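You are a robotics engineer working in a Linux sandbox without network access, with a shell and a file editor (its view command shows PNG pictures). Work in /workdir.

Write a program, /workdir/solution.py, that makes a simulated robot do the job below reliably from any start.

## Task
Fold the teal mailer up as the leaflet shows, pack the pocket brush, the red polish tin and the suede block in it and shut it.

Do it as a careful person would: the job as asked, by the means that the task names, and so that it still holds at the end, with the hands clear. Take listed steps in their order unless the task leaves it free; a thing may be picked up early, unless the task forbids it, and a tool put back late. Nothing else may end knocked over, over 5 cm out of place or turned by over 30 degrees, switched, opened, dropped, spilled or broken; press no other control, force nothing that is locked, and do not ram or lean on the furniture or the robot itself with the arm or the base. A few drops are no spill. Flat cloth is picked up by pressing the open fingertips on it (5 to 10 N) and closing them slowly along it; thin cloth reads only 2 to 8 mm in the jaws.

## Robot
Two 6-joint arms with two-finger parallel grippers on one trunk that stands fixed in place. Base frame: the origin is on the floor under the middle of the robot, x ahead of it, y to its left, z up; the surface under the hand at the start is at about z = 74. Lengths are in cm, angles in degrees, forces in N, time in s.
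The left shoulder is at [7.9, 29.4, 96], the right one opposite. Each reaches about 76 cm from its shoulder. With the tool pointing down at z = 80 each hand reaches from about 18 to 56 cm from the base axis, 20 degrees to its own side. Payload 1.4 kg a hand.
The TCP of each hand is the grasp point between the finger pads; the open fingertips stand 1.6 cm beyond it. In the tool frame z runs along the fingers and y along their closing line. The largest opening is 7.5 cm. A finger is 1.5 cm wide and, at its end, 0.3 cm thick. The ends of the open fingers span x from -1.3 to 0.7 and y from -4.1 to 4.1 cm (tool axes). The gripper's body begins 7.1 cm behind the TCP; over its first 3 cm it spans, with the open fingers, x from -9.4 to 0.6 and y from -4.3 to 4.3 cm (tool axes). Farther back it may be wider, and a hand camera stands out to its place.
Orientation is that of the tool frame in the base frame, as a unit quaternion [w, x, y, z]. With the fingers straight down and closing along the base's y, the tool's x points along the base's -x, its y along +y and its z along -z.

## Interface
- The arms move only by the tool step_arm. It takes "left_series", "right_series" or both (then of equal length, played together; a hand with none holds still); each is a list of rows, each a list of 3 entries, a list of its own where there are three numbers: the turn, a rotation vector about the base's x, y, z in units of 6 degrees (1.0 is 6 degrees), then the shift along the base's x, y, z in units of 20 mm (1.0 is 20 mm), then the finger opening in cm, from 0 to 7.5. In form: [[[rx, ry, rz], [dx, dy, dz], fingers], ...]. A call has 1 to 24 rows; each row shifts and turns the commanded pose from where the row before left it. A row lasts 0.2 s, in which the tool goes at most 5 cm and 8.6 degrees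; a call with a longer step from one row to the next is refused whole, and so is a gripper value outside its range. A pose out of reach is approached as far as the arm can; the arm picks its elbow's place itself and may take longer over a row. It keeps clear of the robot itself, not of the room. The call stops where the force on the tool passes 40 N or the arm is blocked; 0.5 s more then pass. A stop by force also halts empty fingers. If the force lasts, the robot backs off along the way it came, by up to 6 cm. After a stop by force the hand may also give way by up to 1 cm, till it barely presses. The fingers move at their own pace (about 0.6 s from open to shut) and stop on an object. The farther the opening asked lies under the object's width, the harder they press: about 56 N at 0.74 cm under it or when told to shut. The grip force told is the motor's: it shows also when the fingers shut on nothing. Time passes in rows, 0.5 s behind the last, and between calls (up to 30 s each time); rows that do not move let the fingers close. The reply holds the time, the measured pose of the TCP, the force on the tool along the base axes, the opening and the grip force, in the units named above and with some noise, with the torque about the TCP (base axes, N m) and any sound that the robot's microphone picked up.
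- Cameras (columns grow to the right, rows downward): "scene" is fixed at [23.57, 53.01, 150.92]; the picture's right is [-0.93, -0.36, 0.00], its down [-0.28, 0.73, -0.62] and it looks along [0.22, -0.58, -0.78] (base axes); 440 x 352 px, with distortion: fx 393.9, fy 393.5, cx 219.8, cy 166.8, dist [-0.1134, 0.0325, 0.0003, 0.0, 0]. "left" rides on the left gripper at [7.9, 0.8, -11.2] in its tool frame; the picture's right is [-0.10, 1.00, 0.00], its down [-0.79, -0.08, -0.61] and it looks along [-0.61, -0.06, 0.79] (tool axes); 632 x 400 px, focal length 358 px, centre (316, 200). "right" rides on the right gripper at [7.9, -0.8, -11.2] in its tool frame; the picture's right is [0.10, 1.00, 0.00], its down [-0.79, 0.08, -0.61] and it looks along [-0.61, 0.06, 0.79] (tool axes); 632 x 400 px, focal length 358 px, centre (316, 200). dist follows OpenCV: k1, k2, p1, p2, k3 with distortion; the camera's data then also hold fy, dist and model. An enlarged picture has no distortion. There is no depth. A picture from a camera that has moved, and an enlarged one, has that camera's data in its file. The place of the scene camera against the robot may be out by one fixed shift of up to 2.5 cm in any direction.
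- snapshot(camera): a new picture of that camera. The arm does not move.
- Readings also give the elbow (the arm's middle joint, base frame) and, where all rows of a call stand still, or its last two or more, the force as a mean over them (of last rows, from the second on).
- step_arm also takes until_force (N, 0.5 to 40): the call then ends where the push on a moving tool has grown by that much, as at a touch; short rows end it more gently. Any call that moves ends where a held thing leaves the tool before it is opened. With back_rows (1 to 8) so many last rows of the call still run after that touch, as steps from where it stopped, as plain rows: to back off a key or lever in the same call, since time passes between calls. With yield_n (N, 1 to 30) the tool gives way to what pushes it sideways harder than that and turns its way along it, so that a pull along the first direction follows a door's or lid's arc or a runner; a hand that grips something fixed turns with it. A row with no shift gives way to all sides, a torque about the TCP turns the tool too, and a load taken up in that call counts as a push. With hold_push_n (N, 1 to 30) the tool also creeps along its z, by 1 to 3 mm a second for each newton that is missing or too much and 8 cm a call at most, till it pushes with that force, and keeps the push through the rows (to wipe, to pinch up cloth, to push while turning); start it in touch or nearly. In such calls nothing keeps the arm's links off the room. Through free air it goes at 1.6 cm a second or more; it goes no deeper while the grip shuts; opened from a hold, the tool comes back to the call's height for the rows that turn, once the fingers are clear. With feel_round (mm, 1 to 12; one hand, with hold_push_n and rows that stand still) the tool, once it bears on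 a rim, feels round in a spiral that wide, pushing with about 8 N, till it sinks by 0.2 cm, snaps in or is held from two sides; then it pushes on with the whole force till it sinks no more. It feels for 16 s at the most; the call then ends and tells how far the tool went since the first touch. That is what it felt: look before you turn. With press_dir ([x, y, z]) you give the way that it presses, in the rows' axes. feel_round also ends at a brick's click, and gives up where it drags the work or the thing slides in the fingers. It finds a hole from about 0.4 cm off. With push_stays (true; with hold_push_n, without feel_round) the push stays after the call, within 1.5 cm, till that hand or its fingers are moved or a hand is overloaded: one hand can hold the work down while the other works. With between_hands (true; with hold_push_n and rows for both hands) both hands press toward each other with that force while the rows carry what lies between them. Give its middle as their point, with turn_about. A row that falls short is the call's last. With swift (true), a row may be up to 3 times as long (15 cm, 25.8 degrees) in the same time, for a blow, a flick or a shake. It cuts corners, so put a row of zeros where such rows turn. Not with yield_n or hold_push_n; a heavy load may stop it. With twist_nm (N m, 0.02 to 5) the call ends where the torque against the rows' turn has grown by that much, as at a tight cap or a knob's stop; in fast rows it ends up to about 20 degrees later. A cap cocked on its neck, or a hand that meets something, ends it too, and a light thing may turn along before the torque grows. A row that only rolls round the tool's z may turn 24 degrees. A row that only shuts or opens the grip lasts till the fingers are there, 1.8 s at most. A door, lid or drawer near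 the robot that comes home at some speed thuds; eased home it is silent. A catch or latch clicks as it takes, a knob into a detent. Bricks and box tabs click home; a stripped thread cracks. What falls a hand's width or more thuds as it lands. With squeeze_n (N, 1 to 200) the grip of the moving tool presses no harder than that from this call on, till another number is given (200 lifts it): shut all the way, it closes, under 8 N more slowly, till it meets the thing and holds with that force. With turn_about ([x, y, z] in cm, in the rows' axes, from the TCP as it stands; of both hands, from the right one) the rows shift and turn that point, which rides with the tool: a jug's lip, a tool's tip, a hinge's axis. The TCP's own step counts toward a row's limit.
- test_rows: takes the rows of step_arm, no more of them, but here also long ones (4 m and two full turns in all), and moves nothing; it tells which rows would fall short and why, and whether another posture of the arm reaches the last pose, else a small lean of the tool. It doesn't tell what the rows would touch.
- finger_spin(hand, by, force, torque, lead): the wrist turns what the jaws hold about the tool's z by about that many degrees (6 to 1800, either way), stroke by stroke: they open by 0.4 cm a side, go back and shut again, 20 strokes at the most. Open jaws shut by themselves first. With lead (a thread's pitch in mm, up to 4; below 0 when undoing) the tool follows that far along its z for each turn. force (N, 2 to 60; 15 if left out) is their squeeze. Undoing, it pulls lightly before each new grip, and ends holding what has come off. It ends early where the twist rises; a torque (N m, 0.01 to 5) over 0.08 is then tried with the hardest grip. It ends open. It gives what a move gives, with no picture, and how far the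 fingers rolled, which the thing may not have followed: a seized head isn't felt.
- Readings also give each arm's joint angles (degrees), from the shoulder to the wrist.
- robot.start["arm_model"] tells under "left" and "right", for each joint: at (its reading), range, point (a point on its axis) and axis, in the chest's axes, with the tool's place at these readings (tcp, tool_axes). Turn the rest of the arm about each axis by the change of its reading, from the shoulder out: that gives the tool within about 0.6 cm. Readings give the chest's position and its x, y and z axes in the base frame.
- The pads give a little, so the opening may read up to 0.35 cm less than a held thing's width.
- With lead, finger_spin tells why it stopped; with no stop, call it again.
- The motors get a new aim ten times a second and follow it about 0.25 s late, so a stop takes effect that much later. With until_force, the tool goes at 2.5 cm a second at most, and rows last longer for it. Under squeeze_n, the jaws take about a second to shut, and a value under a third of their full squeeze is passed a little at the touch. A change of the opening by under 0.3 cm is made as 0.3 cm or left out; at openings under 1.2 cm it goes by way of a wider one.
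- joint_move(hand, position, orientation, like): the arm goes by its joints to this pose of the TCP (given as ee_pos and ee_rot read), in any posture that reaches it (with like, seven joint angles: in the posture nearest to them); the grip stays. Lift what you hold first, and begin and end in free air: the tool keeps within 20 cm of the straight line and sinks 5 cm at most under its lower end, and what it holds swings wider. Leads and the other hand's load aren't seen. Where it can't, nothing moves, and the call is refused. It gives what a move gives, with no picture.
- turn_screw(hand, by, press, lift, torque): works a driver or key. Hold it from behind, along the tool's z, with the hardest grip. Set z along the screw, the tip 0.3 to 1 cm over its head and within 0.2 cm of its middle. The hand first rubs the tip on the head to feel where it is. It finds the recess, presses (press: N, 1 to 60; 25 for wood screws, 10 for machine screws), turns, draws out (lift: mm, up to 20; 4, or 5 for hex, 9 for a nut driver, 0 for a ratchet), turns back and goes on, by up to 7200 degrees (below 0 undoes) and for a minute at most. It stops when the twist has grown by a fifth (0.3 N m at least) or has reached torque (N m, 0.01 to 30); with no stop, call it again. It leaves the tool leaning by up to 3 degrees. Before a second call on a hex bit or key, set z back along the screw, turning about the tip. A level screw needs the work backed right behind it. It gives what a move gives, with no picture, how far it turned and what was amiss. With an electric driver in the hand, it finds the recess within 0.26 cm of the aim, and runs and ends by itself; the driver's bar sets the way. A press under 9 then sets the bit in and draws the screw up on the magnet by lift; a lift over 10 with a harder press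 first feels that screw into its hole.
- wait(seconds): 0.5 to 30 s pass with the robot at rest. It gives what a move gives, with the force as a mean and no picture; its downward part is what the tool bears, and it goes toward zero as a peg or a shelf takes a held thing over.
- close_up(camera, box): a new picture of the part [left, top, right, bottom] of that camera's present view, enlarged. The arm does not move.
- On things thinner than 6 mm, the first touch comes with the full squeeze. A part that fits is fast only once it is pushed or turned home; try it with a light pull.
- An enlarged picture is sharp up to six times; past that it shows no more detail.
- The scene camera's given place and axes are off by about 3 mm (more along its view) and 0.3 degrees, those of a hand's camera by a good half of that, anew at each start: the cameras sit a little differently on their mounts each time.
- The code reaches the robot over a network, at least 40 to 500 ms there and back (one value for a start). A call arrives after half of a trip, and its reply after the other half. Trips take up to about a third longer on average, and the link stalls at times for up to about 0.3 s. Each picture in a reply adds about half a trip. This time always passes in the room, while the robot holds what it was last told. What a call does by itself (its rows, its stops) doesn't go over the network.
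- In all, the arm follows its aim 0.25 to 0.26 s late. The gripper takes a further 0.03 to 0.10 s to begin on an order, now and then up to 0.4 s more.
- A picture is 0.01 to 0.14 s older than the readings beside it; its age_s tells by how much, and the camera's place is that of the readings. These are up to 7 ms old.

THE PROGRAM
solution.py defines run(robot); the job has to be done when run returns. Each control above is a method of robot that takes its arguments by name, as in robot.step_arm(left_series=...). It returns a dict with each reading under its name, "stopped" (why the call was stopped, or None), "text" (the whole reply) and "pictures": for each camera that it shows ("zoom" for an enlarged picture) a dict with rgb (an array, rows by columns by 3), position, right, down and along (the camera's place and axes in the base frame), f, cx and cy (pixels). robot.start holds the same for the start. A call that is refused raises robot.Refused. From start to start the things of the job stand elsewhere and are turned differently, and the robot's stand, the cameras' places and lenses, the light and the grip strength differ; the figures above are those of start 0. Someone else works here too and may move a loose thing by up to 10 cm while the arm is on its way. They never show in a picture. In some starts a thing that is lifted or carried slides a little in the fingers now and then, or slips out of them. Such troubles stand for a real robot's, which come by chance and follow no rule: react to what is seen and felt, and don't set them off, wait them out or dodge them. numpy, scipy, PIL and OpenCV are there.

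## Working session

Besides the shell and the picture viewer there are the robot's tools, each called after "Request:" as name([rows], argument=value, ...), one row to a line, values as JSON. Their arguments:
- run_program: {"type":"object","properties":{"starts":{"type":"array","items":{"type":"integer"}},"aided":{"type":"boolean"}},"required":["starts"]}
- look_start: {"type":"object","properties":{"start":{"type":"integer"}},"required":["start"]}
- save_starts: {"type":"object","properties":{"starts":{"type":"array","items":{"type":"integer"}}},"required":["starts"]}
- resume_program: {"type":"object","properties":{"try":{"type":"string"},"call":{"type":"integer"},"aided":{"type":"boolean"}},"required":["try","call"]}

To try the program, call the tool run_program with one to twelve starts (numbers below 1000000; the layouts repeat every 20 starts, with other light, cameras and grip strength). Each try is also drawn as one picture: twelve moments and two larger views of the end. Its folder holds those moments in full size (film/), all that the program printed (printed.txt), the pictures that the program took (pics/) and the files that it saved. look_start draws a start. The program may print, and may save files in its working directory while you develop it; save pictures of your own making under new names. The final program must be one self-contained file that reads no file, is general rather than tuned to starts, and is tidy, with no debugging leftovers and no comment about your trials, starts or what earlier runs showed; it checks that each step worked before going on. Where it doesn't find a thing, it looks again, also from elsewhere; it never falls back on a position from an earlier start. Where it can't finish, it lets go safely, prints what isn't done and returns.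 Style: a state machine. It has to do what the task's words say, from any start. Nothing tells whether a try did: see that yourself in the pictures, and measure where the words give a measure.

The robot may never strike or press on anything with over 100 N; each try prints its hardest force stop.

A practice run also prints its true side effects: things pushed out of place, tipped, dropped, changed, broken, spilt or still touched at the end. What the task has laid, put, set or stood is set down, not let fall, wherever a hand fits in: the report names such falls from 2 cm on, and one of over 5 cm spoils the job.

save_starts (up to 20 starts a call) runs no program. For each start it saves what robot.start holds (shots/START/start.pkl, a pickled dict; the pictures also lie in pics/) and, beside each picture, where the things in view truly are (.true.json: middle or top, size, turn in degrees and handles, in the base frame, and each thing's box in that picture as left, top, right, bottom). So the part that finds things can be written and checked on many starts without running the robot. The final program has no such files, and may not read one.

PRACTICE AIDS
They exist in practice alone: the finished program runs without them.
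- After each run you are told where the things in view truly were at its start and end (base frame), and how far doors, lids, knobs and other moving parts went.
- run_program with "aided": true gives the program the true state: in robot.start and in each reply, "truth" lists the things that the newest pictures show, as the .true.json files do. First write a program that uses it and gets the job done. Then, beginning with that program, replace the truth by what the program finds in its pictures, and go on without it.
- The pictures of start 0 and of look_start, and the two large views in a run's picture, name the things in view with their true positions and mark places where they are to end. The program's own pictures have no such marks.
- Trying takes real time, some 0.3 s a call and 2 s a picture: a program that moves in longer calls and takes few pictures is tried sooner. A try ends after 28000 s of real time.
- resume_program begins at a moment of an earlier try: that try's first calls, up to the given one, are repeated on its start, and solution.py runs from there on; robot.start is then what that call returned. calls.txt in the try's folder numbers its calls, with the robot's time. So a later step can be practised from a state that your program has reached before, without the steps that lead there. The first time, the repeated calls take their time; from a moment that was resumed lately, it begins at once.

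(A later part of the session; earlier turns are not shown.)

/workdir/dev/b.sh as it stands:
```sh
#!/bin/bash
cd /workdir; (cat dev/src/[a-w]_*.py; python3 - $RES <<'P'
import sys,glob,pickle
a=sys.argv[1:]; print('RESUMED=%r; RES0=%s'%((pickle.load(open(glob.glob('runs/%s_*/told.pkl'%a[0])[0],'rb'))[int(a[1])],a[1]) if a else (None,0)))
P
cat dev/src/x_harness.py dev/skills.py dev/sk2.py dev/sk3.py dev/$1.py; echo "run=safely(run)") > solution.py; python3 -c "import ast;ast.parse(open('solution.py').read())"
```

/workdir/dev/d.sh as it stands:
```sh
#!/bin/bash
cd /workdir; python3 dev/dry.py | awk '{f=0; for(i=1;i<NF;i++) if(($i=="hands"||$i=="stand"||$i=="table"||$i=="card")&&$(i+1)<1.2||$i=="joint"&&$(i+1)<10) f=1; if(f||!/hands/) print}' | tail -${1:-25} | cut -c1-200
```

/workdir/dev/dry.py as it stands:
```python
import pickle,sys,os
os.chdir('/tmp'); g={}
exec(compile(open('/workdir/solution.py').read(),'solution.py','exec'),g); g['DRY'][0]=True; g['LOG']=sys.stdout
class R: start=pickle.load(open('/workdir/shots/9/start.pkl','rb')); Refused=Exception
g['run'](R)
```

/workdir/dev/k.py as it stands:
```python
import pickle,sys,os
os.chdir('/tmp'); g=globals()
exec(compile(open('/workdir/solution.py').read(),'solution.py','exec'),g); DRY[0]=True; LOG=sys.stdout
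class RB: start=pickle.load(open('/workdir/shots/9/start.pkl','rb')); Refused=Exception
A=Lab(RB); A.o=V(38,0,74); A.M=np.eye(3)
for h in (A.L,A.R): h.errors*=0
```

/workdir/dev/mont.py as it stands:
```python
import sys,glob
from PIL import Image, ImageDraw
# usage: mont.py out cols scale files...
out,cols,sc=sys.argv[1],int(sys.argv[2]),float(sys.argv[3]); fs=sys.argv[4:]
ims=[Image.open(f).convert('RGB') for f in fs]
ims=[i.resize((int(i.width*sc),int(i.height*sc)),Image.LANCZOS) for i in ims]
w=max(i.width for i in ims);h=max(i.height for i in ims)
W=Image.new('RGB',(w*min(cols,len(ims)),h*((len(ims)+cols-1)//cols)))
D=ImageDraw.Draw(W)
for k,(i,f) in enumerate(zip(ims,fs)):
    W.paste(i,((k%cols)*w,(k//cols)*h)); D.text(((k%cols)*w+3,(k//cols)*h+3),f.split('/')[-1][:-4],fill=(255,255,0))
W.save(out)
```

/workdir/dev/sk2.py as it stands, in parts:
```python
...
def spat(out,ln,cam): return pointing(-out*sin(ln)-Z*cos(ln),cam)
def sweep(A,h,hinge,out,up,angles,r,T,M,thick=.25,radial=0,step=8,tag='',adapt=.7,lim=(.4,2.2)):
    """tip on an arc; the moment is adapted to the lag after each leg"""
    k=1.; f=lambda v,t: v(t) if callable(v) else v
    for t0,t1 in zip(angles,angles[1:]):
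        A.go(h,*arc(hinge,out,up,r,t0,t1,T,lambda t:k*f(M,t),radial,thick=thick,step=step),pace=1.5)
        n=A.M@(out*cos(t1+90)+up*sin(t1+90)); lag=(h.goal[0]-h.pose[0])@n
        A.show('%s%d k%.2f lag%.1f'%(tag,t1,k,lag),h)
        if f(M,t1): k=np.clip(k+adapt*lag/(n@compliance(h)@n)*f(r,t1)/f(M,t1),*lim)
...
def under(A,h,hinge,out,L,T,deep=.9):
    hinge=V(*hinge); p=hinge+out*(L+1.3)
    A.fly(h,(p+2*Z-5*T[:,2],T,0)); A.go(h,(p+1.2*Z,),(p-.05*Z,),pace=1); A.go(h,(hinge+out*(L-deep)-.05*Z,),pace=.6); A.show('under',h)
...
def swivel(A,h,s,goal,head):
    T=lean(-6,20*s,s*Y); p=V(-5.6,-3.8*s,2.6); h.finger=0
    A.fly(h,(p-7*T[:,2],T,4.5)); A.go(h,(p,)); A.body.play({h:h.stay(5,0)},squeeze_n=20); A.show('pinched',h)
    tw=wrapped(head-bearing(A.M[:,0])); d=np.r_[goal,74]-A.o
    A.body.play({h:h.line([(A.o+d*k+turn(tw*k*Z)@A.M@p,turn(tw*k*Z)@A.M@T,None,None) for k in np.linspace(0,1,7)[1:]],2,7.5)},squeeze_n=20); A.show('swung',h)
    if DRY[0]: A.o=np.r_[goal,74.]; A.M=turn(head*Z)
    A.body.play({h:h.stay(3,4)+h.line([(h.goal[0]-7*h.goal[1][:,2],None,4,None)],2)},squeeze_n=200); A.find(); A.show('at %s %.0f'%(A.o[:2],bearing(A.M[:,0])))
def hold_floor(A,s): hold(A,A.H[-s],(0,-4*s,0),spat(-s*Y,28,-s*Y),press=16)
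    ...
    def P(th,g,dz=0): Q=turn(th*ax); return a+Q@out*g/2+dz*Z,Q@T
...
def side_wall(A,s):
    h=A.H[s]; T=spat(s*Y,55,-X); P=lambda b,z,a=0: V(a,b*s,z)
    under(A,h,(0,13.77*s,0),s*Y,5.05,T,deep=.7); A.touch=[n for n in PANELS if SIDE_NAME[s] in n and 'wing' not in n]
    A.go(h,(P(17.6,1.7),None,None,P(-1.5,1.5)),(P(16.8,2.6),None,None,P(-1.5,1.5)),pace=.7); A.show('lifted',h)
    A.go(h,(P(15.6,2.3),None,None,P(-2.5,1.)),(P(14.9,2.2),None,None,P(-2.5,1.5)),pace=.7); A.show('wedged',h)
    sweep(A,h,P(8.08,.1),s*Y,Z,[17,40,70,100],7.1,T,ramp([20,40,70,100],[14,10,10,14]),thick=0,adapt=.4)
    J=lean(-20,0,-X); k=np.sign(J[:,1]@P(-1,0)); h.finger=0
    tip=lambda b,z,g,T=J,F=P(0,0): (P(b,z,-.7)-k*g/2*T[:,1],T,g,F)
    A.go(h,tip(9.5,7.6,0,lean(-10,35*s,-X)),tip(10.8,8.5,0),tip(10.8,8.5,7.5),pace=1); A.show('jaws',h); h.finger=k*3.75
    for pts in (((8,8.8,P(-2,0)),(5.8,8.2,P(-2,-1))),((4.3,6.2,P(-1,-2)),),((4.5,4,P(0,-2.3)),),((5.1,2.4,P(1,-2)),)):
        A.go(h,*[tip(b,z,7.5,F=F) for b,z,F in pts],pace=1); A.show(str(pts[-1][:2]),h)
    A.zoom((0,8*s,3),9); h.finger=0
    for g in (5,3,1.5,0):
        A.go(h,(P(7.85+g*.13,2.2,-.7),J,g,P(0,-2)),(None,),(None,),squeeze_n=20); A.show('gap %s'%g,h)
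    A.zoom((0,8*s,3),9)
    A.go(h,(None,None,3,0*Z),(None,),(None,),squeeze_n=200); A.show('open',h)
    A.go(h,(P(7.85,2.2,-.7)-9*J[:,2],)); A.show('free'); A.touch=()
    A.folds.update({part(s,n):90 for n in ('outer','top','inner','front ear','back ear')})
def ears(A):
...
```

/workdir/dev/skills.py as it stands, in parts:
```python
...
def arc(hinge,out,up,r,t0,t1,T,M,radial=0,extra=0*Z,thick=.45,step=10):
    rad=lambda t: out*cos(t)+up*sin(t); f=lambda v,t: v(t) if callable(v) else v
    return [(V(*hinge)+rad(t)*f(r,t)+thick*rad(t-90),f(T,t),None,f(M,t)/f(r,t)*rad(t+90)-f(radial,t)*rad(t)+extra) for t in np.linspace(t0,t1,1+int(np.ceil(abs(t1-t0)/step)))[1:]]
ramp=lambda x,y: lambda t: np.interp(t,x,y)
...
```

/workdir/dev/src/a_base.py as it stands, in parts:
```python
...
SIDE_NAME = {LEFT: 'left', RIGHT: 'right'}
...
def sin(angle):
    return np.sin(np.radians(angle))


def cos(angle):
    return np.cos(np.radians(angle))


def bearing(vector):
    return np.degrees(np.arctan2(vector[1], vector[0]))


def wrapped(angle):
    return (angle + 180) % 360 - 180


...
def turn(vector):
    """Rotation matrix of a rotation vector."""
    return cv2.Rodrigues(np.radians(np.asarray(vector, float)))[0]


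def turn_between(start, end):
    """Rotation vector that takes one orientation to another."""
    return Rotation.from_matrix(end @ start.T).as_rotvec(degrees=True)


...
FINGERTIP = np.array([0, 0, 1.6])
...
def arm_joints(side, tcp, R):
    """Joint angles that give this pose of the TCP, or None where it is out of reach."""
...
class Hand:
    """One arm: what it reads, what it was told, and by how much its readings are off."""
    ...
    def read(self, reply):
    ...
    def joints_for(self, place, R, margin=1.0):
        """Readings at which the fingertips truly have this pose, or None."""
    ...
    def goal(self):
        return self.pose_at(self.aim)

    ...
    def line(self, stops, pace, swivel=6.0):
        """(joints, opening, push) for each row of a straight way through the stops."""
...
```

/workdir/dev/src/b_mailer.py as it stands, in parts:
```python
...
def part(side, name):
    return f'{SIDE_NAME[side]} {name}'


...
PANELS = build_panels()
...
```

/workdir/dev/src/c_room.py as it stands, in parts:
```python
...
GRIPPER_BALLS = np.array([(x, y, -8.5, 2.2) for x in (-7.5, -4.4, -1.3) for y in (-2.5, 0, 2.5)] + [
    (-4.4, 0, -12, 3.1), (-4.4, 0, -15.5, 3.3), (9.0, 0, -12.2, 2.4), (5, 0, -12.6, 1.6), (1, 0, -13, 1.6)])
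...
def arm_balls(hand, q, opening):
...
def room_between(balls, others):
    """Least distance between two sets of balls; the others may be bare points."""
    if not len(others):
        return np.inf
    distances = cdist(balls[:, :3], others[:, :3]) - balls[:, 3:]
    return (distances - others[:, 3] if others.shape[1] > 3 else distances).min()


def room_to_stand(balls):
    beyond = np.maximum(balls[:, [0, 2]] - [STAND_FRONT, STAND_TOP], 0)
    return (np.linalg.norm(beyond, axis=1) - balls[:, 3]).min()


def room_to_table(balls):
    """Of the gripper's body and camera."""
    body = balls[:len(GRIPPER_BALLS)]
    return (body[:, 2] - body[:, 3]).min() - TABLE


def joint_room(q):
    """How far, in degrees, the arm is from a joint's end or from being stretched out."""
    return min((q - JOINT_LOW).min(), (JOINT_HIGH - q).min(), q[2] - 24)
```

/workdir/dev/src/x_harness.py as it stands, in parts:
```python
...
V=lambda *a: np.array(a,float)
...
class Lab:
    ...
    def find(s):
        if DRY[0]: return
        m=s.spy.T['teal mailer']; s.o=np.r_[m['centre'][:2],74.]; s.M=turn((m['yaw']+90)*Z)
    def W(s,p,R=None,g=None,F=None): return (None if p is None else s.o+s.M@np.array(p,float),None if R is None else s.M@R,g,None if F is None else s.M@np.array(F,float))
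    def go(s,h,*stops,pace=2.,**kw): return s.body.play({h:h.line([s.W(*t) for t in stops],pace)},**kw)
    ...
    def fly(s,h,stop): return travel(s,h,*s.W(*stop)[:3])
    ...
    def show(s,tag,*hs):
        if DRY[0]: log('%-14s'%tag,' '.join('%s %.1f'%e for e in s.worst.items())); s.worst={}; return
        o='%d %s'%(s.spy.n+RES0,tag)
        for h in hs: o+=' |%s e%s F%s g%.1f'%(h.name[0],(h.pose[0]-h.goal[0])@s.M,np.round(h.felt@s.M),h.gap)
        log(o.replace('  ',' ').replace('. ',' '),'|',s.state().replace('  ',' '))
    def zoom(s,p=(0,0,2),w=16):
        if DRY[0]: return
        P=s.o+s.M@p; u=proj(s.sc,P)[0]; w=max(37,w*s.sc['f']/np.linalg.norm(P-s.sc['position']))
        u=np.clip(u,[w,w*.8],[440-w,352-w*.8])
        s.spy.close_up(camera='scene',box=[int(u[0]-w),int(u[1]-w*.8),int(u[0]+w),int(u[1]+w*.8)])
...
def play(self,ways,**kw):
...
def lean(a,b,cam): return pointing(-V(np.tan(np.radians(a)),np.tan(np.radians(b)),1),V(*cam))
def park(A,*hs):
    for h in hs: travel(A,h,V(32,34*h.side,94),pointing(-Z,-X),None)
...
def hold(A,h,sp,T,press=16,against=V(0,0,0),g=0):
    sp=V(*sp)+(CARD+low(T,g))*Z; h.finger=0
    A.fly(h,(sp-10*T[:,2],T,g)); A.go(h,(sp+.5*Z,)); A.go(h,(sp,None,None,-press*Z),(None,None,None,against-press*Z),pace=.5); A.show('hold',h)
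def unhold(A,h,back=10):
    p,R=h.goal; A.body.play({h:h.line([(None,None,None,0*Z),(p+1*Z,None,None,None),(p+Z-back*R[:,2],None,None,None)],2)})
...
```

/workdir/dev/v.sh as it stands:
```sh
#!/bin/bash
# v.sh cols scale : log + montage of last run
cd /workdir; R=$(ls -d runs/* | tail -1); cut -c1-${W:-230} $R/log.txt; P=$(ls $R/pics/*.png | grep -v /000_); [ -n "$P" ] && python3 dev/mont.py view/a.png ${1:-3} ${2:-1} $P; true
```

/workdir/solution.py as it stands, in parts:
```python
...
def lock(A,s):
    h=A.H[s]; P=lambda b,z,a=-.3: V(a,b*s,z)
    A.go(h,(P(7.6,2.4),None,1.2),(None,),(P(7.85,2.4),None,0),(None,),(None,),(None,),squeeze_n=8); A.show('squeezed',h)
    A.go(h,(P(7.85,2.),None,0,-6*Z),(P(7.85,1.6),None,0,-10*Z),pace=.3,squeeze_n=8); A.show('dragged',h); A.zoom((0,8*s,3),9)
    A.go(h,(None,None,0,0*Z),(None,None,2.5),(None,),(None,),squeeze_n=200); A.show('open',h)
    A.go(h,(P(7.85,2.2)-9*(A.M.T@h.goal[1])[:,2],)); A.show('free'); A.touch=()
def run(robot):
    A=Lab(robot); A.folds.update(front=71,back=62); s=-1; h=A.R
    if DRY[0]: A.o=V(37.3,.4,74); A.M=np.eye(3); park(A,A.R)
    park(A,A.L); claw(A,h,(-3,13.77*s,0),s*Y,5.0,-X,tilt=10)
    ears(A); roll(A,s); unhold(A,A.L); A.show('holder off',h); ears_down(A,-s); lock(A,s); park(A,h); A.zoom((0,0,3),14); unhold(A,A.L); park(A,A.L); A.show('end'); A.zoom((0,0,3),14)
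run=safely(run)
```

```bash
cd /workdir; cat > dev/sk3.py <<'E'
def morph(x,Ts):
    def f(t):
        i=int(np.clip(np.searchsorted(x,t)-1,0,len(x)-2)); return turn(turn_between(Ts[i],Ts[i+1])*np.interp(t,x[i:i+2],[0,1]))@Ts[i]
    return f
def both_walls(A,s):
    L,R=A.H[s],A.H[-s]; T=spat(-X,55,s*Y); H=(-4.85,-1.5*s,.1)
    hold(A,L,(3,0,0),spat(X,38,s*Y),press=15)
    under(A,R,H,-X,5.16,T,deep=.7); A.touch=('front','left front ear','right front ear')
    sweep(A,R,H,-X,Z,[3,25,50,80,110,138],ramp([0,50],[4.3,4.]),T,11)
    A.go(R,*arc(H,-X,Z,4.,138,157,T,ramp([138,146,157],[15,35,60]),ramp([138,157],[1,4]),thick=.25,step=3),pace=1.5); A.show('over',R); A.folds['front']=160
    unhold(A,L); A.show('holder off',R)
    B=spat(X,55,s*Y); HB=(4.85,0,.1); A.touch=tuple(PANELS)
    A.go(L,(V(16,0,12),B,0),((27,0,7),),((26,0,3),),((21.5,0,2),),pace=3)
    sweep(A,L,HB,X,Z,[10,30,50,75,95,115,130],ramp([0,50,75,115],[17,17,12,4.4]),B,ramp([15,40],[0,11]),adapt=.3,radial=ramp([110,130],[0,1.2]))
    A.show('before',R)
    A.go(R,*arc(H,-X,Z,4.,157,140,T,0,step=20),*arc(H,-X,Z,4.2,140,70,T,0,step=20),((-12,-1.5*s,5),),pace=2); A.show('holder out',L)
    for t0,t1 in ((130,146),(146,154),(154,161)):
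        A.go(L,*arc(HB,X,Z,4.5,t0,t1,B,ramp([130,140,148,160],[12,15,45,100]),ramp([130,148,160],[1.,2.5,3]),thick=.25,step=3),pace=1.5); A.show(t1,L)
    A.go(L,*arc(HB,X,Z,4.4,161,150,B,0,step=20),*arc(HB,X,Z,4.2,150,70,B,0,step=20),((10,0,5),),pace=2); A.show('free'); A.touch=()
    A.folds.update(back=90,front=90); A.folds.update({part(k,w+' ear'):-30 for k in (1,-1) for w in ('front','back')})
def grip_pose(h): return V(-4.85,h.gb*h.side,1.1),lean(0,h.gl*h.side,h.side*Y)
Hand.gb=5.6; Hand.gl=20
def grip(A,h,b=5.6,ln=20):
    h.gb,h.gl=b,ln; p,T=grip_pose(h); h.finger=0; A.touch=('front',)
    A.fly(h,(p-8*T[:,2],T,4)); A.go(h,(p,))
    A.go(h,(p,None,2),(p,None,0),(None,),(None,),(None,),squeeze_n=25); A.show('pinched',h); A.folds['front']=90
def press(A,h,F=12): A.go(h,(None,None,None,-F*Z),(None,)); A.show('pressed',h)
def ungrip(A,h):
    p,T=grip_pose(h); A.go(h,(None,None,None,0*Z),(None,None,2),(p,None,3),(None,),(p-8*T[:,2],),squeeze_n=200); A.show('ungripped')
def swivel(A,h,goal,head):
    p,T=grip_pose(h); tw=wrapped(head-bearing(A.M[:,0])); d=np.r_[goal,74]-A.o
    A.body.play({h:h.line([(A.o+d*k+turn(tw*k*Z)@A.M@p,turn(tw*k*Z)@A.M@T,None,None) for k in np.linspace(0,1,7)[1:]],2,7.5)}); A.show('swung',h)
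    if DRY[0]: A.o=np.r_[goal,74.]; A.M=turn(head*Z)
    A.find(); A.show('at %s %.0f'%(A.o[:2],bearing(A.M[:,0])))
def TT(s,al,la,ro): return turn(-al*Y)@lean(0,la*s,-X)@turn(s*ro*Z)
def blade(s,br,ln=45): o=V(cos(br),s*sin(br),0); return spat(o,ln,o)
def ear(A,s,wall,top=168):
    h=A.H[s]; e=1 if wall=='back' else -1; inward=-e*X; H=V(4.85*e,7.84*s,1.6)
    if e<0: T=morph([-60,0,90,168],[blade(s,b) for b in (140,110,85,80)])
    else: T=morph([-60,0,45,110,150,168],[TT(s,*k) for k in ((5,55,0),(0,52,0),(0,50,0),(15,45,90),(20,35,90),(30,45,90))])
    t0=-62; p=H+3.3*(s*Y*cos(t0)+inward*sin(t0))+.5*e*X; A.touch=(wall,part(s,wall+' ear'))
    A.fly(h,(p-6*T(t0)[:,2],T(t0),0)); A.go(h,(p,)); A.show('behind',h)
    sweep(A,h,H,s*Y,inward,[t0,0,45,90,130,top],3.3,T,ramp([-40,-10,40],[0,4,3.5]),thick=.4,step=12,adapt=.3)
    A.go(h,*arc(H,s*Y,inward,3.3,top,80,T,0,step=20),(H+3*s*Y+3.5*inward+3*Z,),pace=2); A.show('free'); A.touch=(); A.folds[part(s,wall+' ear')]=90
def roll(A,s):
    h=A.H[s]; o=A.H[-s]; T=spat(s*Y,55,-X); P=lambda b,z,a=0: V(a,b*s,z)
    A.touch=[n for n in PANELS if SIDE_NAME[s] in n and 'wing' not in n]+['front']
    A.fly(h,(P(21,2,-1.5)-5*T[:,2],T,0)); A.go(h,(P(20.5,1.5,-1.5),),(P(20.2,.3,-1.5),),pace=1.5)
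    p,G=grip_pose(o); A.go(o,(None,None,None,0*Z),(p+1.0*Z,turn(3*s*X)@G),(None,),pace=1); A.show('box lifted',o)
    A.go(h,(P(17.9,.3,-1.5),),(P(17.6,1.7,-1),),pace=1); A.show('under',h)
    A.go(o,(p,G),(None,None,None,-12*Z),pace=1); A.show('box down',o)
    A.go(h,(P(16.8,2.6),None,None,P(-1.5,1.5)),(P(15.6,2.3),None,None,P(-2.5,1.)),(P(14.9,2.2),None,None,P(-2.5,1.5)),pace=.7); A.show('wedged',h)
    sweep(A,h,P(8.08,.1),s*Y,Z,[17,40,70,100],7.1,T,ramp([20,40,70,100],[14,10,10,14]),thick=0,adapt=.4)
    J=lean(-28,0,-X); k=np.sign(J[:,1]@P(-1,0)); h.finger=0
    tip=lambda b,z,g,T=J,F=P(0,0): (P(b,z,-.3)-k*g/2*T[:,1],T,g,F)
    A.go(h,tip(9.5,7.6,0,lean(-15,35*s,-X)),tip(10.8,8.5,0),tip(10.8,8.5,7.5),pace=1); A.show('jaws',h); h.finger=k*3.75
    for pts in (((8,8.8,P(-2,0)),(5.8,8.2,P(-2,-1))),((4.3,6.2,P(-1,-2)),),((4.5,4,P(0,-2.3)),),((5.1,2.4,P(1,-2)),)):
        A.go(h,*[tip(b,z,7.5,F=F) for b,z,F in pts],pace=1); A.show(str(pts[-1][:2]),h)
    h.finger=0
    A.go(h,(P(8.2,2,-.3),J,5,P(0,-1)),(None,),(P(7.2,1.6,-.3),J,2.6,P(0,0)),(None,),(None,),squeeze_n=10); A.show('gap',h)
    A.folds.update({part(s,n):90 for n in ('outer','top','inner','front ear','back ear')})
def lock(A,s):
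    h=A.H[s]; P=lambda b,z,a=-.3: V(a,b*s,z)
    A.go(h,(P(7.6,2.4),None,1.2),(None,),(P(7.85,2.4),None,0),(None,),(None,),(None,),squeeze_n=8); A.show('squeezed',h)
    A.go(h,(P(7.85,2.),None,0,-6*Z),(P(7.85,1.6),None,0,-10*Z),pace=.3,squeeze_n=8); A.show('dragged',h); A.zoom((0,8*s,3),9)
    A.go(h,(None,None,0,0*Z),(None,None,2.5),(None,),(None,),squeeze_n=200); A.show('open',h)
    A.go(h,(P(7.85,2.2)-9*(A.M.T@h.goal[1])[:,2],)); A.show('free'); A.touch=()
E
cat > dev/x14.py <<'E'
def run(robot):
    A=Lab(robot); s=-1; L,R=A.H[s],A.H[-s]
    if DRY[0]: A.o=V(35.5,3,74); A.M=turn(-88*Z); park(A,L,R)
    both_walls(A,s); A.find(); A.zoom()
    park(A,R); grip(A,L,3.5,12); swivel(A,L,[42,0],0); press(A,L)
    ear(A,-s,'front'); ear(A,-s,'back'); park(A,R); ungrip(A,L); park(A,L); A.find(); A.zoom()
    grip(A,R); A.find(); press(A,R); ear(A,s,'front'); ear(A,s,'back')
    if DRY[0]: roll(A,s); lock(A,s)
E
dev/b.sh x14; dev/d.sh 50
```

```text
before         
pinched        hands 11.8 stand 0.4 table 8.1 card 1.5 joint 5.0 lead -0.0
swung          hands 15.3 stand 0.9 table 9.0 card -3.1 joint 52.8 lead -0.0
at [42.  0.] 0 
behind         hands 3.7 stand -1.3 table 2.6 card 10.8 joint 15.4 lead -0.0
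130 k1.00 lag0.0 hands 1.1 stand 18.5 table 2.6 card 1.3 joint 40.3 lead -0.5
168 k1.00 lag0.0 hands -0.4 stand 16.9 table 2.6 card 1.7 joint 40.4 lead -0.7
free           hands 0.1 stand 17.8 table 2.6 card 1.3 joint 40.1 lead -0.0
90 k1.00 lag0.0 hands 4.4 stand 16.1 table 2.7 card -1.4 joint 35.3 lead -0.5
130 k1.00 lag0.0 hands 0.4 stand 18.0 table 2.3 card -1.3 joint 44.8 lead -0.8
168 k1.00 lag0.0 hands -1.1 stand 14.6 table 2.1 card 0.6 joint 50.5 lead -0.9
free           hands -1.1 stand 15.6 table 2.4 card -1.4 joint 41.3 lead -0.6
ungripped      hands 9.7 stand 13.0 table 6.4 card -0.3 joint 14.0 lead -2.9
pinched        hands 28.4 stand 15.4 table 8.6 card -0.7 joint 16.1 lead -0.0
pressed        hands 31.7 stand 15.4 table 8.6 card -0.7 joint 59.0 lead -4.2
behind         hands 7.0 stand -1.3 table 2.6 card 10.8 joint 11.3 lead -0.0
90 k1.00 lag0.0 hands 7.8 stand 16.1 table 2.7 card -1.4 joint 38.6 lead -0.5
130 k1.00 lag0.0 hands 4.1 stand 15.5 table 2.3 card -1.3 joint 48.7 lead -0.8
168 k1.00 lag0.0 hands 2.6 stand 12.0 table 2.1 card 0.6 joint 43.9 lead -0.9
free           hands 2.6 stand 13.2 table 2.4 card -1.4 joint 44.9 lead -0.6
box lifted     hands 14.7 stand 12.1 table 1.8 card -0.7 joint 33.0 lead -3.2
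box down       hands 19.5 stand 15.4 table 8.6 card -0.7 joint 59.0 lead -4.2
100 k1.00 lag0.0 hands 8.1 stand 13.6 table 8.6 card -0.5 joint 32.9 lead -0.5
jaws           hands 5.6 stand 8.2 table 9.6 card -0.0 joint 39.8 lead -0.4
(5.8, 8.2)     hands 3.4 stand 8.1 table 13.8 card 1.0 joint 55.4 lead -1.2
(4.3, 6.2)     hands 1.8 stand 7.9 table 11.8 card 1.1 joint 61.3 lead -0.7
(4.5, 4)       hands 1.9 stand 7.9 table 9.6 card 1.0 joint 59.9 lead -1.2
(5.1, 2.4)     hands 2.7 stand 7.9 table 8.0 card 1.1 joint 58.0 lead -1.6
gap            hands 1.6 stand 7.9 table 7.2 card 1.0 joint 58.9 lead -0.5
squeezed       hands 2.2 stand 7.9 table 8.0 card 1.0 joint 59.8 lead -0.0
dragged        hands 2.2 stand 7.9 table 7.2 card 1.0 joint 59.4 lead -4.6
open           hands 2.2 stand 7.9 table 7.2 card 1.0 joint 59.4 lead -3.5
```

```bash
cd /workdir; cat > /tmp/dp.py <<'E'
exec(open('/workdir/dev/k.py').read())
import heapq
A.o=V(42,0,74); s=1; h=A.L; o=A.R; p,G=grip_pose(o); hold_=arm_balls(o,o.joints_for(*A.W(p,G)[:2]),0)
H=V(4.85,7.84,1.6); inward=-X
def tip(t): return H+3.3*(Y*cos(t)+inward*sin(t))+.4*(Y*cos(t-90)+inward*sin(t-90))
ts=[45,60,75,90,105,120,135,150,168]; als=list(range(-10,41,10)); las=list(range(25,61,5)); ros=list(range(0,106,15))
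C={}
for i,t in enumerate(ts):
    f={'front':90,'left front ear':95,'back':90,'left back ear':t}
    card=np.vstack([A.card({**f,'back':b},skip=('back','left back ear')) for b in (86,90,96)])
    near=A.card(f,skip=[n for n in PANELS if n not in('back','left back ear')])
    for j,al in enumerate(als):
      for k,la in enumerate(las):
        for l,ro in enumerate(ros):
            q=h.joints_for(*A.W(tip(t),TT(1,al,la,ro))[:2])
            if q is None or joint_room(q)<10: continue
            B=arm_balls(h,q,0); n=len(GRIPPER_BALLS); keep=np.ones(len(B),bool); keep[[n,n+1,n+10,n+11]]=0
            C[i,j,k,l]=min(room_between(B,card),room_between(B[keep],near)+.8,room_to_table(B),room_between(B,hold_)-1,room_to_stand(B))
for thr in (1.6,1.4,1.2,1,.8,.5):
    Q=[(0,n,[n]) for n in C if n[0]==0 and n[3]==0 and C[n]>thr]; seen=set(); done=None
    while Q:
        c,n,path=heapq.heappop(Q)
        if n in seen: continue
        seen.add(n)
        if n[0]==len(ts)-1: done=path; break
        for d in itertools.product((0,1),(-1,0,1),(-1,0,1),(-1,0,1)):
            m=tuple(a+b for a,b in zip(n,d))
            if m in C and C[m]>thr and m not in seen: heapq.heappush(Q,(c+np.linalg.norm(d),m,path+[m]))
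    if done:
        print(thr,[(ts[i],als[j],las[k],ros[l],round(float(C[i,j,k,l]),1)) for i,j,k,l in done]); break
E
python3 /tmp/dp.py
```

```text
(no output)
```

```bash
cd /workdir; cat >> /tmp/dp.py <<'E'
for i,t in enumerate(ts):
    for l in (0,2,4,6):
        b=max(((v,n) for n,v in C.items() if n[0]==i and n[3]==l),default=None)
        if b: print(t,ros[l],als[b[1][1]],las[b[1][2]],round(b[0],1),end=' | ')
    print()
E
python3 /tmp/dp.py
```

```text
45 0 -10 50 2.6 | 45 30 -10 60 2.7 | 45 60 40 25 0.8 | 45 90 40 30 1.3 | 
60 0 0 55 2.7 | 60 30 -10 60 2.2 | 60 60 40 35 0.7 | 60 90 40 45 1.3 | 
75 0 10 60 2.5 | 75 30 -10 60 1.5 | 75 60 40 35 0.8 | 75 90 40 45 1.2 | 
90 0 0 60 2.0 | 90 30 -10 60 0.8 | 90 60 40 35 0.9 | 90 90 20 45 1.1 | 
105 0 0 60 1.3 | 105 30 40 30 0.2 | 105 60 40 40 0.5 | 105 90 20 50 0.9 | 
120 0 -10 60 0.6 | 120 30 40 25 -0.0 | 120 60 40 40 0.2 | 120 90 30 50 0.7 | 
135 0 -10 60 -0.1 | 135 30 40 25 -0.5 | 135 60 40 40 0.2 | 135 90 30 50 0.5 | 
150 0 -10 60 -0.7 | 150 30 -10 60 -0.9 | 150 60 40 30 0.3 | 150 90 30 45 0.6 | 
168 0 -10 60 -0.9 | 168 30 0 60 -1.4 | 168 60 40 35 0.1 | 168 90 40 50 0.7 | 
```

```bash
cd /workdir; python3 - <<'E'
s=open('dev/sk3.py').read()
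a=s.index('def ear(A'); b=s.index('def roll(')
s=s[:a]+'''def ear_stroke(A,s,wall,T,angles,M):
    h=A.H[s]; e=1 if wall=='back' else -1; inward=-e*X; H=V(4.85*e,7.84*s,1.6); t0,top=angles[0],angles[-1]
    at=lambda t,r: H+r*(s*Y*cos(t)+inward*sin(t))+.4*(s*Y*cos(t-90)+inward*sin(t-90)); A.touch=(wall,part(s,wall+' ear'))
    A.fly(h,(at(t0,3.3)+3*s*Y+4.5*Z,T(t0),0)); A.go(h,(at(t0,3.3),)); A.show('behind',h)
    sweep(A,h,H,s*Y,inward,angles,3.3,T,M,thick=.4,step=12,adapt=.3)
    t1=top-88; A.go(h,*arc(H,s*Y,inward,3.3,top,t1,T,0,step=20),(at(t1,3.3)+3*s*Y+2*Z,),pace=2); A.show('free'); A.touch=(); A.folds[part(s,wall+' ear')]=top*.55
def ear(A,s,wall,top=168):
    if wall=='front': ear_stroke(A,s,wall,morph([-55,0,90,168],[blade(s,b) for b in (135,110,85,80)]),[-55,0,45,90,130,top],ramp([-40,-10,40],[0,4,3.5]))
    else:
        ear_stroke(A,s,wall,lambda t:TT(s,0,55,0),[-55,0,50,105],ramp([-40,-10,40],[0,4,3.5]))
        ear_stroke(A,s,wall,lambda t:TT(s,30,47,90),[25,90,130,top],ramp([45,75],[0,3.5]))
'''+s[b:]
open('dev/sk3.py','w').write(s)
E
cat > dev/x14.py <<'E'
def run(robot):
    A=Lab(robot); s=-1; L,R=A.H[s],A.H[-s]
    if DRY[0]: A.o=V(35.5,3,74); A.M=turn(-88*Z); park(A,L,R)
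    both_walls(A,s); A.find(); A.zoom()
    park(A,R); grip(A,L,3.5,12); swivel(A,L,[43,0],0); ungrip(A,L); park(A,L); A.find(); A.zoom()
    grip(A,R); A.find(); press(A,R); ear(A,s,'front'); ear(A,s,'back'); park(A,L); ungrip(A,R); park(A,R); A.find(); A.zoom()
    grip(A,L); A.find(); press(A,L); ear(A,-s,'front'); ear(A,-s,'back'); park(A,R); A.show('ears done'); A.zoom()
E
dev/b.sh x14; dev/d.sh 50
```

```text
before         
pinched        hands 11.8 stand 0.4 table 8.1 card 1.5 joint 5.0 lead -0.0
swung          hands 15.3 stand 1.0 table 9.0 card -2.9 joint 52.7 lead -0.0
at [43.  0.] 0 
pinched        hands 28.6 stand 15.9 table 8.6 card -0.7 joint 16.0 lead -0.0
pressed        hands 31.9 stand 16.5 table 8.6 card -0.7 joint 57.5 lead -4.3
105 k1.00 lag0.0 hands 11.9 stand 16.1 table 3.1 card 0.7 joint 32.8 lead -0.4
90 k1.00 lag0.0 hands 7.5 stand 10.9 table 1.7 card 0.8 joint 37.4 lead -0.5
130 k1.00 lag0.0 hands 5.4 stand 10.9 table 1.7 card 0.3 joint 37.9 lead -0.7
168 k1.00 lag0.0 hands 4.3 stand 11.6 table 1.7 card 0.5 joint 41.8 lead -0.8
free           hands 4.6 stand 10.9 table 1.7 card 0.4 joint 35.8 lead -0.0
ungripped      hands 11.7 stand 12.4 table 4.0 card -0.7 joint 20.9 lead -3.2
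pinched        hands 30.7 stand 15.9 table 8.6 card 0.4 joint 14.0 lead -0.0
pressed        hands 30.7 stand 16.4 table 8.6 card 0.4 joint 62.7 lead -4.3
105 k1.00 lag0.0 hands 11.9 stand 16.1 table 3.1 card 0.7 joint 29.5 lead -0.4
90 k1.00 lag0.0 hands 7.5 stand 13.5 table 1.7 card 0.8 joint 44.2 lead -0.5
130 k1.00 lag0.0 hands 5.4 stand 13.4 table 1.7 card 0.3 joint 44.6 lead -0.7
168 k1.00 lag0.0 hands 4.3 stand 14.2 table 1.7 card 0.5 joint 48.5 lead -0.8
free           hands 4.6 stand 13.4 table 1.7 card 0.4 joint 42.7 lead -0.0
```

```bash
cd /workdir; RES="048 31" dev/b.sh x14; echo ok
```

```text
ok
```

Request:
resume_program(try="048", call=31, aided=true)

```text
refused: try: one of 043_start9, 044_start9, 045_start9, 046_start9, 047_start9, 048_start9, 049_start9, 050_start9, 051_start9, 052_start9, 053_start9, 054_start9
```

Request:
resume_program(try="048_start9", call=31, aided=true)

```text
start 9: the program ran to its end; ended at 278 s after 89 calls; force stops 0; side effects: care box front is still touched; picture: runs/055_start9/film.png
truly, at the start (base frame, cm): teal mailer middle [41.1, -4.5, 74.1], turned -112.0 degrees; pocket brush middle [53.4, 19.4, 75.0], turned -10.0 degrees; teal mailer inside top [41.5, -4.6, 74.2], turned -112.0 degrees; red polish tin middle [65.1, -39.6, 74.9], turned 12.0 degrees; suede block middle [43.8, -28.6, 74.9], turned 52.0 degrees; teal mailer front wall middle [34.3, -1.7, 74.1], turned to 0.0 degrees (shut 90.0, open 0.0); teal mailer right inner wall middle [34.9, -19.5, 74.1], turned to -0.0 degrees (shut 90.0, open 0.0); teal mailer left front ear middle [38.2, 7.5, 74.1], turned to -0.0 degrees (shut 90.0, open 0.0); teal mailer right wall top middle [36.0, -17.0, 74.1], turned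 to -0.0 degrees (shut 90.0, open 0.0); teal mailer right outer wall middle [37.0, -14.4, 74.1], turned to -0.0 degrees (shut 90.0, open 0.0); teal mailer right front ear middle [30.6, -10.9, 74.1], turned to -0.0 degrees (shut 90.0, open 0.0); teal mailer right back ear middle [44.1, -16.4, 74.1], turned to 0.0 degrees (shut 90.0, open 0.0); teal mailer left outer wall middle [45.2, 5.4, 74.1], turned to -0.0 degrees (shut 90.0, open 0.0); teal mailer left wall top middle [46.3, 8.0, 74.1], turned to -0.0 degrees (shut 90.0, open 0.0); teal mailer right lid wing middle [51.4, -18.6, 74.1], turned to 0.0 degrees (shut 90.0, open 0.0); teal mailer left inner wall middle [47.3, 10.6, 74.1], turned to -0.0 degrees (shut 90.0, open 0.0)
truly, at the end (base frame, cm): teal mailer middle [45.3, -0.5, 74.1], turned -91.0 degrees; pocket brush middle [53.3, 21.9, 75.0], turned -18.0 degrees; teal mailer inside top [45.7, -0.5, 74.2], turned -91.0 degrees; red polish tin middle [65.1, -39.6, 74.9], turned 12.0 degrees; suede block middle [43.8, -28.6, 74.9], turned 52.0 degrees; teal mailer right front ear middle [38.7, -9.7, 76.5], turned to -46.9 degrees (shut 90.0, open 0.0); teal mailer front wall middle [40.3, -0.4, 76.7], turned to 87.5 degrees (shut 90.0, open 0.0); teal mailer right outer wall middle [45.2, -11.2, 74.1], turned to 0.1 degrees (shut 90.0, open 0.0); teal mailer right wall top middle [45.2, -14.0, 74.1], turned to -0.0 degrees (shut 90.0, open 0.0); teal mailer right inner wall middle [45.2, -16.8, 74.1], turned to -0.0 degrees (shut 90.0, open 0.0); teal mailer right back ear middle [51.7, -10.5, 75.9], turned to -1.4 degrees (shut 90.0, open 0.0); teal mailer back wall middle [51.8, -0.5, 76.1], turned to 49.4 degrees (shut 90.0, open 0.0); teal mailer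 left front ear middle [38.9, 8.8, 76.5], turned to -47.2 degrees (shut 90.0, open 0.0); teal mailer right lid wing middle [56.1, -9.7, 82.2], turned to 0.1 degrees (shut 90.0, open 0.0); teal mailer left outer wall middle [45.4, 10.2, 74.1], turned to 0.4 degrees (shut 90.0, open 0.0); teal mailer lid middle [56.1, -0.6, 82.0], turned to 8.0 degrees (shut 90.0, open 0.0)
truly, parts that move: teal mailer front wall turns from 90 (shut) to 0 (open) degrees: 0 at the start, 0 to 167.5 on the way, 87.5 at the end; teal mailer right inner wall turns from 90 (shut) to 0 (open) degrees: -0 at the start, -0 to -0 on the way, -0 at the end; teal mailer left front ear turns from 90 (shut) to 0 (open) degrees: -0 at the start, -80.8 to 0.1 on the way, -47.2 at the end; teal mailer right wall top turns from 90 (shut) to 0 (open) degrees: -0 at the start, -0 to -0 on the way, -0 at the end; teal mailer right outer wall turns from 90 (shut) to 0 (open) degrees: -0 at the start, -0 to 0.2 on the way, 0.1 at the end; teal mailer right front ear turns from 90 (shut) to 0 (open) degrees: -0 at the start, -80.9 to -0 on the way, -46.9 at the end; teal mailer right back ear turns from 90 (shut) to 0 (open) degrees: 0 at the start, -3 to 0.1 on the way, -1.4 at the end; teal mailer left outer wall turns from 90 (shut) to 0 (open) degrees: -0 at the start, -0 to 0.5 on the way, 0.4 at the end
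```

```bash
cd /workdir; W=200 dev/v.sh 3 1
```

```text
35 hold |r e[ 0.3 -0.4 -0.5] F[ -2  1 -15.] g0.0 | M [-0.2 0.  0.1] y0 t0 BW=16 FW=12
38 under |l e[-0.4 0.2 0.3] F[ 4 0 -3.] g0.0 | M [-0.2 0.  0.1] y0 t0 BW=16 FW=12
39 25 k1.00 lag-0.3 |l e[-0  0  0.3] F[ 2 -1 0.] g0.0 | M [-0.2 0.  0.1] y0 t0 BW=16 FW=33
40 50 k0.84 lag0.3 |l e[-0.3 -0 -0.1] F[ 5 0 -1.] g0.0 | M [-0.2 0.  0.1] y0 t0 BW=15 FW=48
41 80 k1.01 lag0.2 |l e[-0.2 -0.1 -0.2] F[ 5 0 -1.] g0.0 | M [-0.2 0.  0.1] y0 t0 BW=15 FW=81
42 110 k1.21 lag-0.2 |l e[ 0.1 -0.4 -0.2] F[ 4 1 -2.] g0.0 | M [-0.2 0.  0.1] y0 t0 BW=15 FW=116
43 138 k0.90 lag0.1 |l e[-0.3 -0.3 -0.2] F[ 5 1 -3.] g0.0 | M [-0.2 0.  0.1] y0 t0 BW=15 FW=140 LFE=-4 RFE=-4
44 over |l e[-0.5 -0.2 -0.5] F[ 6  0 -17.] g0.0 | M [-0.2 0.  0.1] y0 t0 BW=15 FW=160 LFE=-60 RFE=-60
45 holder off |l e[-0.4 -0.2 -0.9] F[ 4 -0 -16.] g0.0 | M [-0.2 0.  0.1] y0 t0 BW=15 FW=167 LFE=-79 RFE=-79
47 30 k1.00 lag-0.1 |r e[-0.2 -0.1 0 ] F[ 1 -0 2.] g0.0 | M [-0.2 0.  0.1] y0 t0 BW=28 FW=167 LFE=-80 L=5 RFE=-80
48 50 k0.79 lag-0.2 |r e[-0.1 -0.1 0.1] F[-0 0 1.] g0.0 | M [-0.2 0.  0.1] y0 t0 BW=43 FW=167 LFE=-80 L=10 RFE=-80 TF=2
49 75 k0.61 lag0.1 |r e[ 0 -0.2 -0.2] F[-2 0 -1.] g0.0 | M [-0.2 0.  0.1] y0 t0 BW=61 FW=168 LFE=-81 L=22 RFE=-81
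50 95 k0.70 lag0.0 |r e[ 0 -0.2 -0.1] F[-3 1 -1.] g0.0 | M [-0.1 0.  0.1] y0 t0 BW=86 FW=168 LFE=-81 L=16 RFE=-81
51 115 k0.70 lag-0.2 |r e[-0.1 -0.3 -0.1] F[-3 1 -2.] g0.0 | M [-0.1 0.  0.1] y0 t0 BW=112 FW=168 LFE=-81 L=10 RFE=-81
52 130 k0.53 lag-0.2 |r e[ 0.2 -0.2 -0.5] F[-3 1 -2.] g0.0 | M [-0.1 0.  0.1] y0 t0 BW=126 FW=168 LFE=-81 L=10 RFE=-81
52 before |l e[-0.4 -0.2 -0.9] F[ 4 -0 -16.] g0.0 | M [-0.1 0.  0.1] y0 t0 BW=126 FW=168 LFE=-81 L=10 RFE=-81
53 holder out |r e[ 0.1 -0.2 -0.5] F[-3 1 -2.] g0.0 | M [-0.2 0.  0.1] y0 t0 BW=126 FW=101 LFE=-46 L=10
54 146 |r e[ 0.8 -0.7 -2.7] F[-2 1 -1.] g0.0 | M [-3.6 -0.1 0.1] y0 t0 BW=69 FW=100 LFE=-46 L=9 RFE=-46
55 154 |r e[ 1.2 -0.7 -2.5] F[ -6  1 -10.] g0.0 | M [-3.6 -0.1 0.1] y0 t0 BW=69 FW=100 LFE=-46 L=9 RFE=-46
56 161 |r e[ 1.4 -0.8 -2.2] F[ -8  1 -18.] g0.0 | M [-3.6 -0.1 0.1] y0 t0 BW=69 FW=100 LFE=-46 L=9 RFE=-46
57 free | M [-4.4 -0.  0.1] y0 t0 BW=68 FW=100 LFE=-46 L=9 RFE=-46
62 pinched |r e[ 0.2 -0.1 -0.2] F[-1 0 -3.] g0.1 | M [0.2 0.1 0.1] y0 t0 BW=65 FW=89 LFE=-46 L=9 RFE=-46
63 swung |r e[ 0.2 -0.1 -0.1] F[-0 -0 2.] g0.1 | M [7.5 7.2 0.1] y88 t0 BW=65 FW=90 LFE=-46 L=9 RFE=-46
63 at [42.8 0 ] 0 | M [0. 0. 0.1] y0 t0 BW=65 FW=90 LFE=-46 L=9 RFE=-46
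64 ungripped | M [0. 0. 0.1] y0 t0 BW=64 FW=90 LFE=-46 L=9 RFE=-46
69 pinched |l e[ 0.2 0.1 -0.4] F[ 0 -0 -2.] g0.1 | M [0.3 0. 0.1] y0 t0 BW=65 FW=90 LFE=-46 L=9 RFE=-46
70 pressed |l e[ 0.1 0.3 -0.4] F[ -0 -0 -12.] g0.1 | M [0. 0. 0.1] y0 t0 BW=65 FW=90 LFE=-46 L=9 RFE=-46
72 behind |r e[0.5 0 1.4] F[ 14 13 -26.] g0.0 | M [1.3 1. 0.1] y3 t0 BW=64 FW=86 LFE=-46 RFE=-64
73 0 k1.00 lag1.9 |r e[-1.9 1.6 1.2] F[ 7 1 -9.] g0.0 | M [1.3 1. 0.1] y3 t0 BW=64 FW=86 LFE=-46 RFE=-68
74 45 k1.63 lag-0.3 |r e[-0.4 0.7 0.5] F[ 2 -1 -1.] g0.0 | M [1.2 0.9 0.1] y3 t0 FW=87 LFE=-46 RFE=-47
75 90 k1.50 lag-0.6 |r e[-0.1 0.6 0.3] F[-1 0 0.] g0.0 | M [1.2 0.9 0.1] y3 t0 FW=87 LFE=-46 RFE=-47
76 130 k1.05 lag-0.6 |r e[-0.5 0.4 0 ] F[-0 0 -1.] g0.0 | M [1.2 0.9 0.1] y3 t0 FW=88 LFE=-46 RFE=-47
77 168 k0.72 lag0.9 |r e[ 0.8 -0.5 0.1] F[-2 2 -2.] g0.0 | M [1. 0.8 0.1] y1 t0 BW=64 FW=87 LFE=-46 RFE=-47
78 free | M [1. 0.8 0.1] y1 t0 FW=88 LFE=-46 RFE=-47
80 behind |r e[ 1.3 -0.6 0.9] F[-1 4 -3.] g0.0 | M [1. 0.8 0.1] y2 t0 BW=37 FW=88 LFE=-46 RBE=-3
81 0 k1.00 lag-0.6 |r e[-0.6 0.1 -0.2] F[ 1 -0 1.] g0.0 | M [1. 0.8 0.1] y2 t0 FW=88 LFE=-46 RFE=-47
82 50 k0.70 lag-0.3 |r e[-0.4 0 -0.1] F[ 2 3 -2.] g0.0 | M [1. 0.8 0.1] y2 t0 FW=88 LFE=-46 RFE=-47
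83 105 k0.52 lag-0.1 |r e[-0.1 0.1 0 ] F[ 1 2 -1.] g0.0 | M [1. 0.8 0.1] y2 t0 BW=49 FW=88 LFE=-46 RFE=-47
84 free | M [1. 0.8 0.1] y2 t0 FW=88 LFE=-46 RFE=-47
86 behind |r e[-0.4 0.1 -0.2] F[ 1 1 -2.] g0.0 | M [1. 0.8 0.1] y2 t0 FW=88 LFE=-46 RFE=-47
87 90 k1.00 lag-0.4 |r e[-0.2 0.4 0.2] F[ 2 2 -3.] g0.0 | M [1. 0.8 0.1] y2 t0 FW=88 LFE=-46 RFE=-47
88 130 k0.71 lag-0.2 |r e[0.2 0.2 0.2] F[ 3 4 -5.] g0.0 | M [1. 0.8 0.1] y2 t0 BW=49 FW=88 LFE=-46 RFE=-47
89 168 k0.57 lag-0.4 |r e[0.4 0 0.3] F[ 2 2 -2.] g0.0 | M [1. 0.8 0.1] y2 t0 BW=49 FW=88 LFE=-46 RFE=-47
90 free | M [1. 0.8 0.1] y2 t0 FW=88 LFE=-46 RFE=-47
92 ungripped | M [0.9 0.7 0.1] y1 t0 BW=49 FW=88 LFE=-46 L=8 RFE=-47
97 pinched |r e[-0.3 0.1 -0.4] F[ 0 -0 1.] g0.1 | M [-0.2 0.  0.1] y0 t0 BW=51 FW=90 LFE=-46 L=8 RFE=-47
98 pressed |r e[-0.4 0 -0.7] F[ -0 -0 -10.] g0.1 | M [0. 0. 0.1] y0 t0 BW=51 FW=90 LFE=-46 L=8 RFE=-47
100 behind |l e[ 0.7 -0.8 1.3] F[ 8 -7 -17.] g0.0 | M [ 1.9 -1.5 0.1] y-4 t0 BW=51 FW=86 LFE=-74 RFE=-47
101 0 k1.00 lag-0.7 |l e[ 0.7 0.1 -0 ] F[-1 1 2.] g0.0 | M [ 1.8 -1.4 0.1] y-3 t0 BW=51 FW=87 LFE=-47 RFE=-47
102 45 k0.78 lag-0.2 |l e[ 0.2 -0.1 -0 ] F[-1 1 2.] g0.0 | M [ 1.8 -1.4 0.1] y-3 t0 FW=87 LFE=-47 RFE=-47
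103 90 k0.67 lag-0.2 |l e[-0.2 -0.2 -0.1] F[-1 -0 0.] g0.0 | M [ 1.8 -1.4 0.1] y-3 t0 FW=87 LFE=-47 RFE=-47
104 130 k0.57 lag-0.2 |l e[-0.2 -0.1 -0.2] F[ 0 -1 -2.] g0.0 | M [ 1.8 -1.4 0.1] y-3 t0 FW=87 LFE=-47 RFE=-47
105 168 k0.49 lag1.3 |l e[1.2 0.5 0 ] F[-2 -2 -3.] g0.0 | M [ 1.5 -1.2 0.1] y-1 t0 BW=51 FW=87 LFE=-47 RFE=-47
106 free | M [ 1.5 -1.2 0.1] y-1 t0 BW=51 FW=88 LFE=-47 RFE=-47
108 behind |l e[-0.1 0.4 0.3] F[ 1 -3 -2.] g0.0 | M [ 1.5 -1.2 0.1] y-2 t0 BW=42 FW=88 LBE=-4 RFE=-47
109 0 k1.00 lag-0.6 |l e[-0.6 0 -0.5] F[1 0 1.] g0.0 | M [ 1.5 -1.2 0.1] y-2 t0 FW=88 LFE=-47 RFE=-47
110 50 k0.67 lag-0.5 |l e[-0.5 -0.2 -0.1] F[-0 -0 -0.] g0.0 | M [ 1.5 -1.2 0.1] y-2 t0 FW=88 LFE=-47 RFE=-47
111 105 k0.40 lag-0.1 |l e[-0.2 -0.2 -0.2] F[-0 -0 -1.] g0.0 | M [ 1.5 -1.2 0.1] y-2 t0 BW=49 FW=88 LFE=-47 RFE=-47
112 free | M [ 1.5 -1.2 0.1] y-2 t0 FW=88 LFE=-47 RFE=-47
114 behind |l e[-0.2 -0.1 -0.4] F[ 0 -0 -0.] g0.0 | M [ 1.5 -1.2 0.1] y-2 t0 FW=88 LFE=-47 RFE=-47
115 90 k1.00 lag-0.3 |l e[ 0 -0.3 0.4] F[ 2 -3 -4.] g0.0 | M [ 1.5 -1.2 0.1] y-2 t0 BW=49 FW=88 LFE=-47 RFE=-47
116 130 k0.79 lag-0.4 |l e[ 0.4 -0.2 0.2] F[ 2 -3 -4.] g0.0 | M [ 1.5 -1.2 0.1] y-2 t0 BW=49 FW=88 LFE=-47 RFE=-47
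117 168 k0.56 lag-0.3 |l e[ 0.3 -0  0 ] F[ 2 -2 -3.] g0.0 | M [ 1.5 -1.2 0.1] y-2 t0 BW=49 FW=88 LFE=-47 RFE=-47
118 free | M [ 1.5 -1.2 0.1] y-2 t0 BW=49 FW=88 LFE=-47 RFE=-47
119 ears done | M [ 1.5 -1.2 0.1] y-2 t0 BW=49 FW=88 LFE=-47 L=8 RFE=-47
```

```bash
cd /workdir
cat > /tmp/j.py <<'E'
exec(open('/workdir/dev/k.py').read())
h=A.L
for cam in (Y,-Y):
  print('cam',cam)
  for hd,o in ((-88,(35.5,3)),(-70,(37,3)),(-50,(39,3)),(-30,(42,3)),(-15,(43,3)),(0,(43,3))):
    A.o=V(*o,74); A.M=turn(hd*Z); r=[]
    for w in (29,45,60,90,105):
        p=V(-4.85-3.8*cos(w),3,3.8*sin(w)); T=spat(-X,90-w,cam); P,R=A.W(p,T)[:2]
        q=arm_joints(1,P-R@FINGERTIP,R); r.append('%s st%.0f'%(np.round(q[3:]),room_to_stand(arm_balls(h,q,0))) if q is not None else '-')
    print(hd,*r)
E
python3 /tmp/j.py
```

```text
cam [0. 1. 0.]
-88 [ -13.   30. -164.] st11 [  -2.   47. -158.] st11 [  11.   63. -153.] st11 [  39.   90. -140.] st12 [  56.  100. -132.] st12
-70 [ -66.   43. -127.] st2 [ -30.   57. -130.] st7 [  -3.   70. -129.] st9 [  40.   90. -121.] st11 [  61.   97. -116.] st12
-50 [ -99.   72. -100.] st-4 [ -48.   78. -102.] st4 [ -12.   83. -102.] st7 [  42.   90. -100.] st12 [ 66.  92. -98.] st14
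-30 [-90. 106. -81.] st-4 [-44. 101. -79.] st3 [ -9.  97. -78.] st8 [ 45.  90. -80.] st14 [ 72.  88. -82.] st17
-15 [-68. 127. -65.] st-3 [-31. 116. -60.] st2 [ -2. 106. -60.] st8 [ 48.  90. -65.] st16 [ 74.  84. -68.] st18
0 [-36. 143. -43.] st-2 [-10. 128. -40.] st2 [ 10. 114. -41.] st8 [ 49.  90. -49.] st16 [ 72.  81. -54.] st18
cam [-0. -1. -0.]
-88 [ 6. 30. 13.] st9 [15. 46. 17.] st10 [24. 62. 21.] st10 [49. 90. 33.] st10 [ 66. 102.  40.] st10
-70 [-37.  37.  42.] st5 [-11.  52.  39.] st6 [ 9. 66. 40.] st7 [47. 90. 49.] st11 [69. 99. 54.] st12
-50 [-76.  55.  67.] st2 [-36.  66.  63.] st4 [-5. 75. 63.] st6 [45. 90. 68.] st12 [70. 95. 71.] st15
-30 [-95.  85.  87.] st-2 [-47.  87.  87.] st5 [-11.  88.  87.] st8 [45. 90. 87.] st16 [71. 91. 88.] st20
-15 [-91. 113. 103.] st-3 [-44. 106. 106.] st4 [-10.  99. 106.] st9 [ 43.  90. 104.] st18 [ 69.  87. 101.] st21
0 [-63. 137. 126.] st-3 [-28. 123. 130.] st2 [ -2. 110. 129.] st8 [ 42.  90. 121.] st16 [ 64.  83. 117.] st20
```

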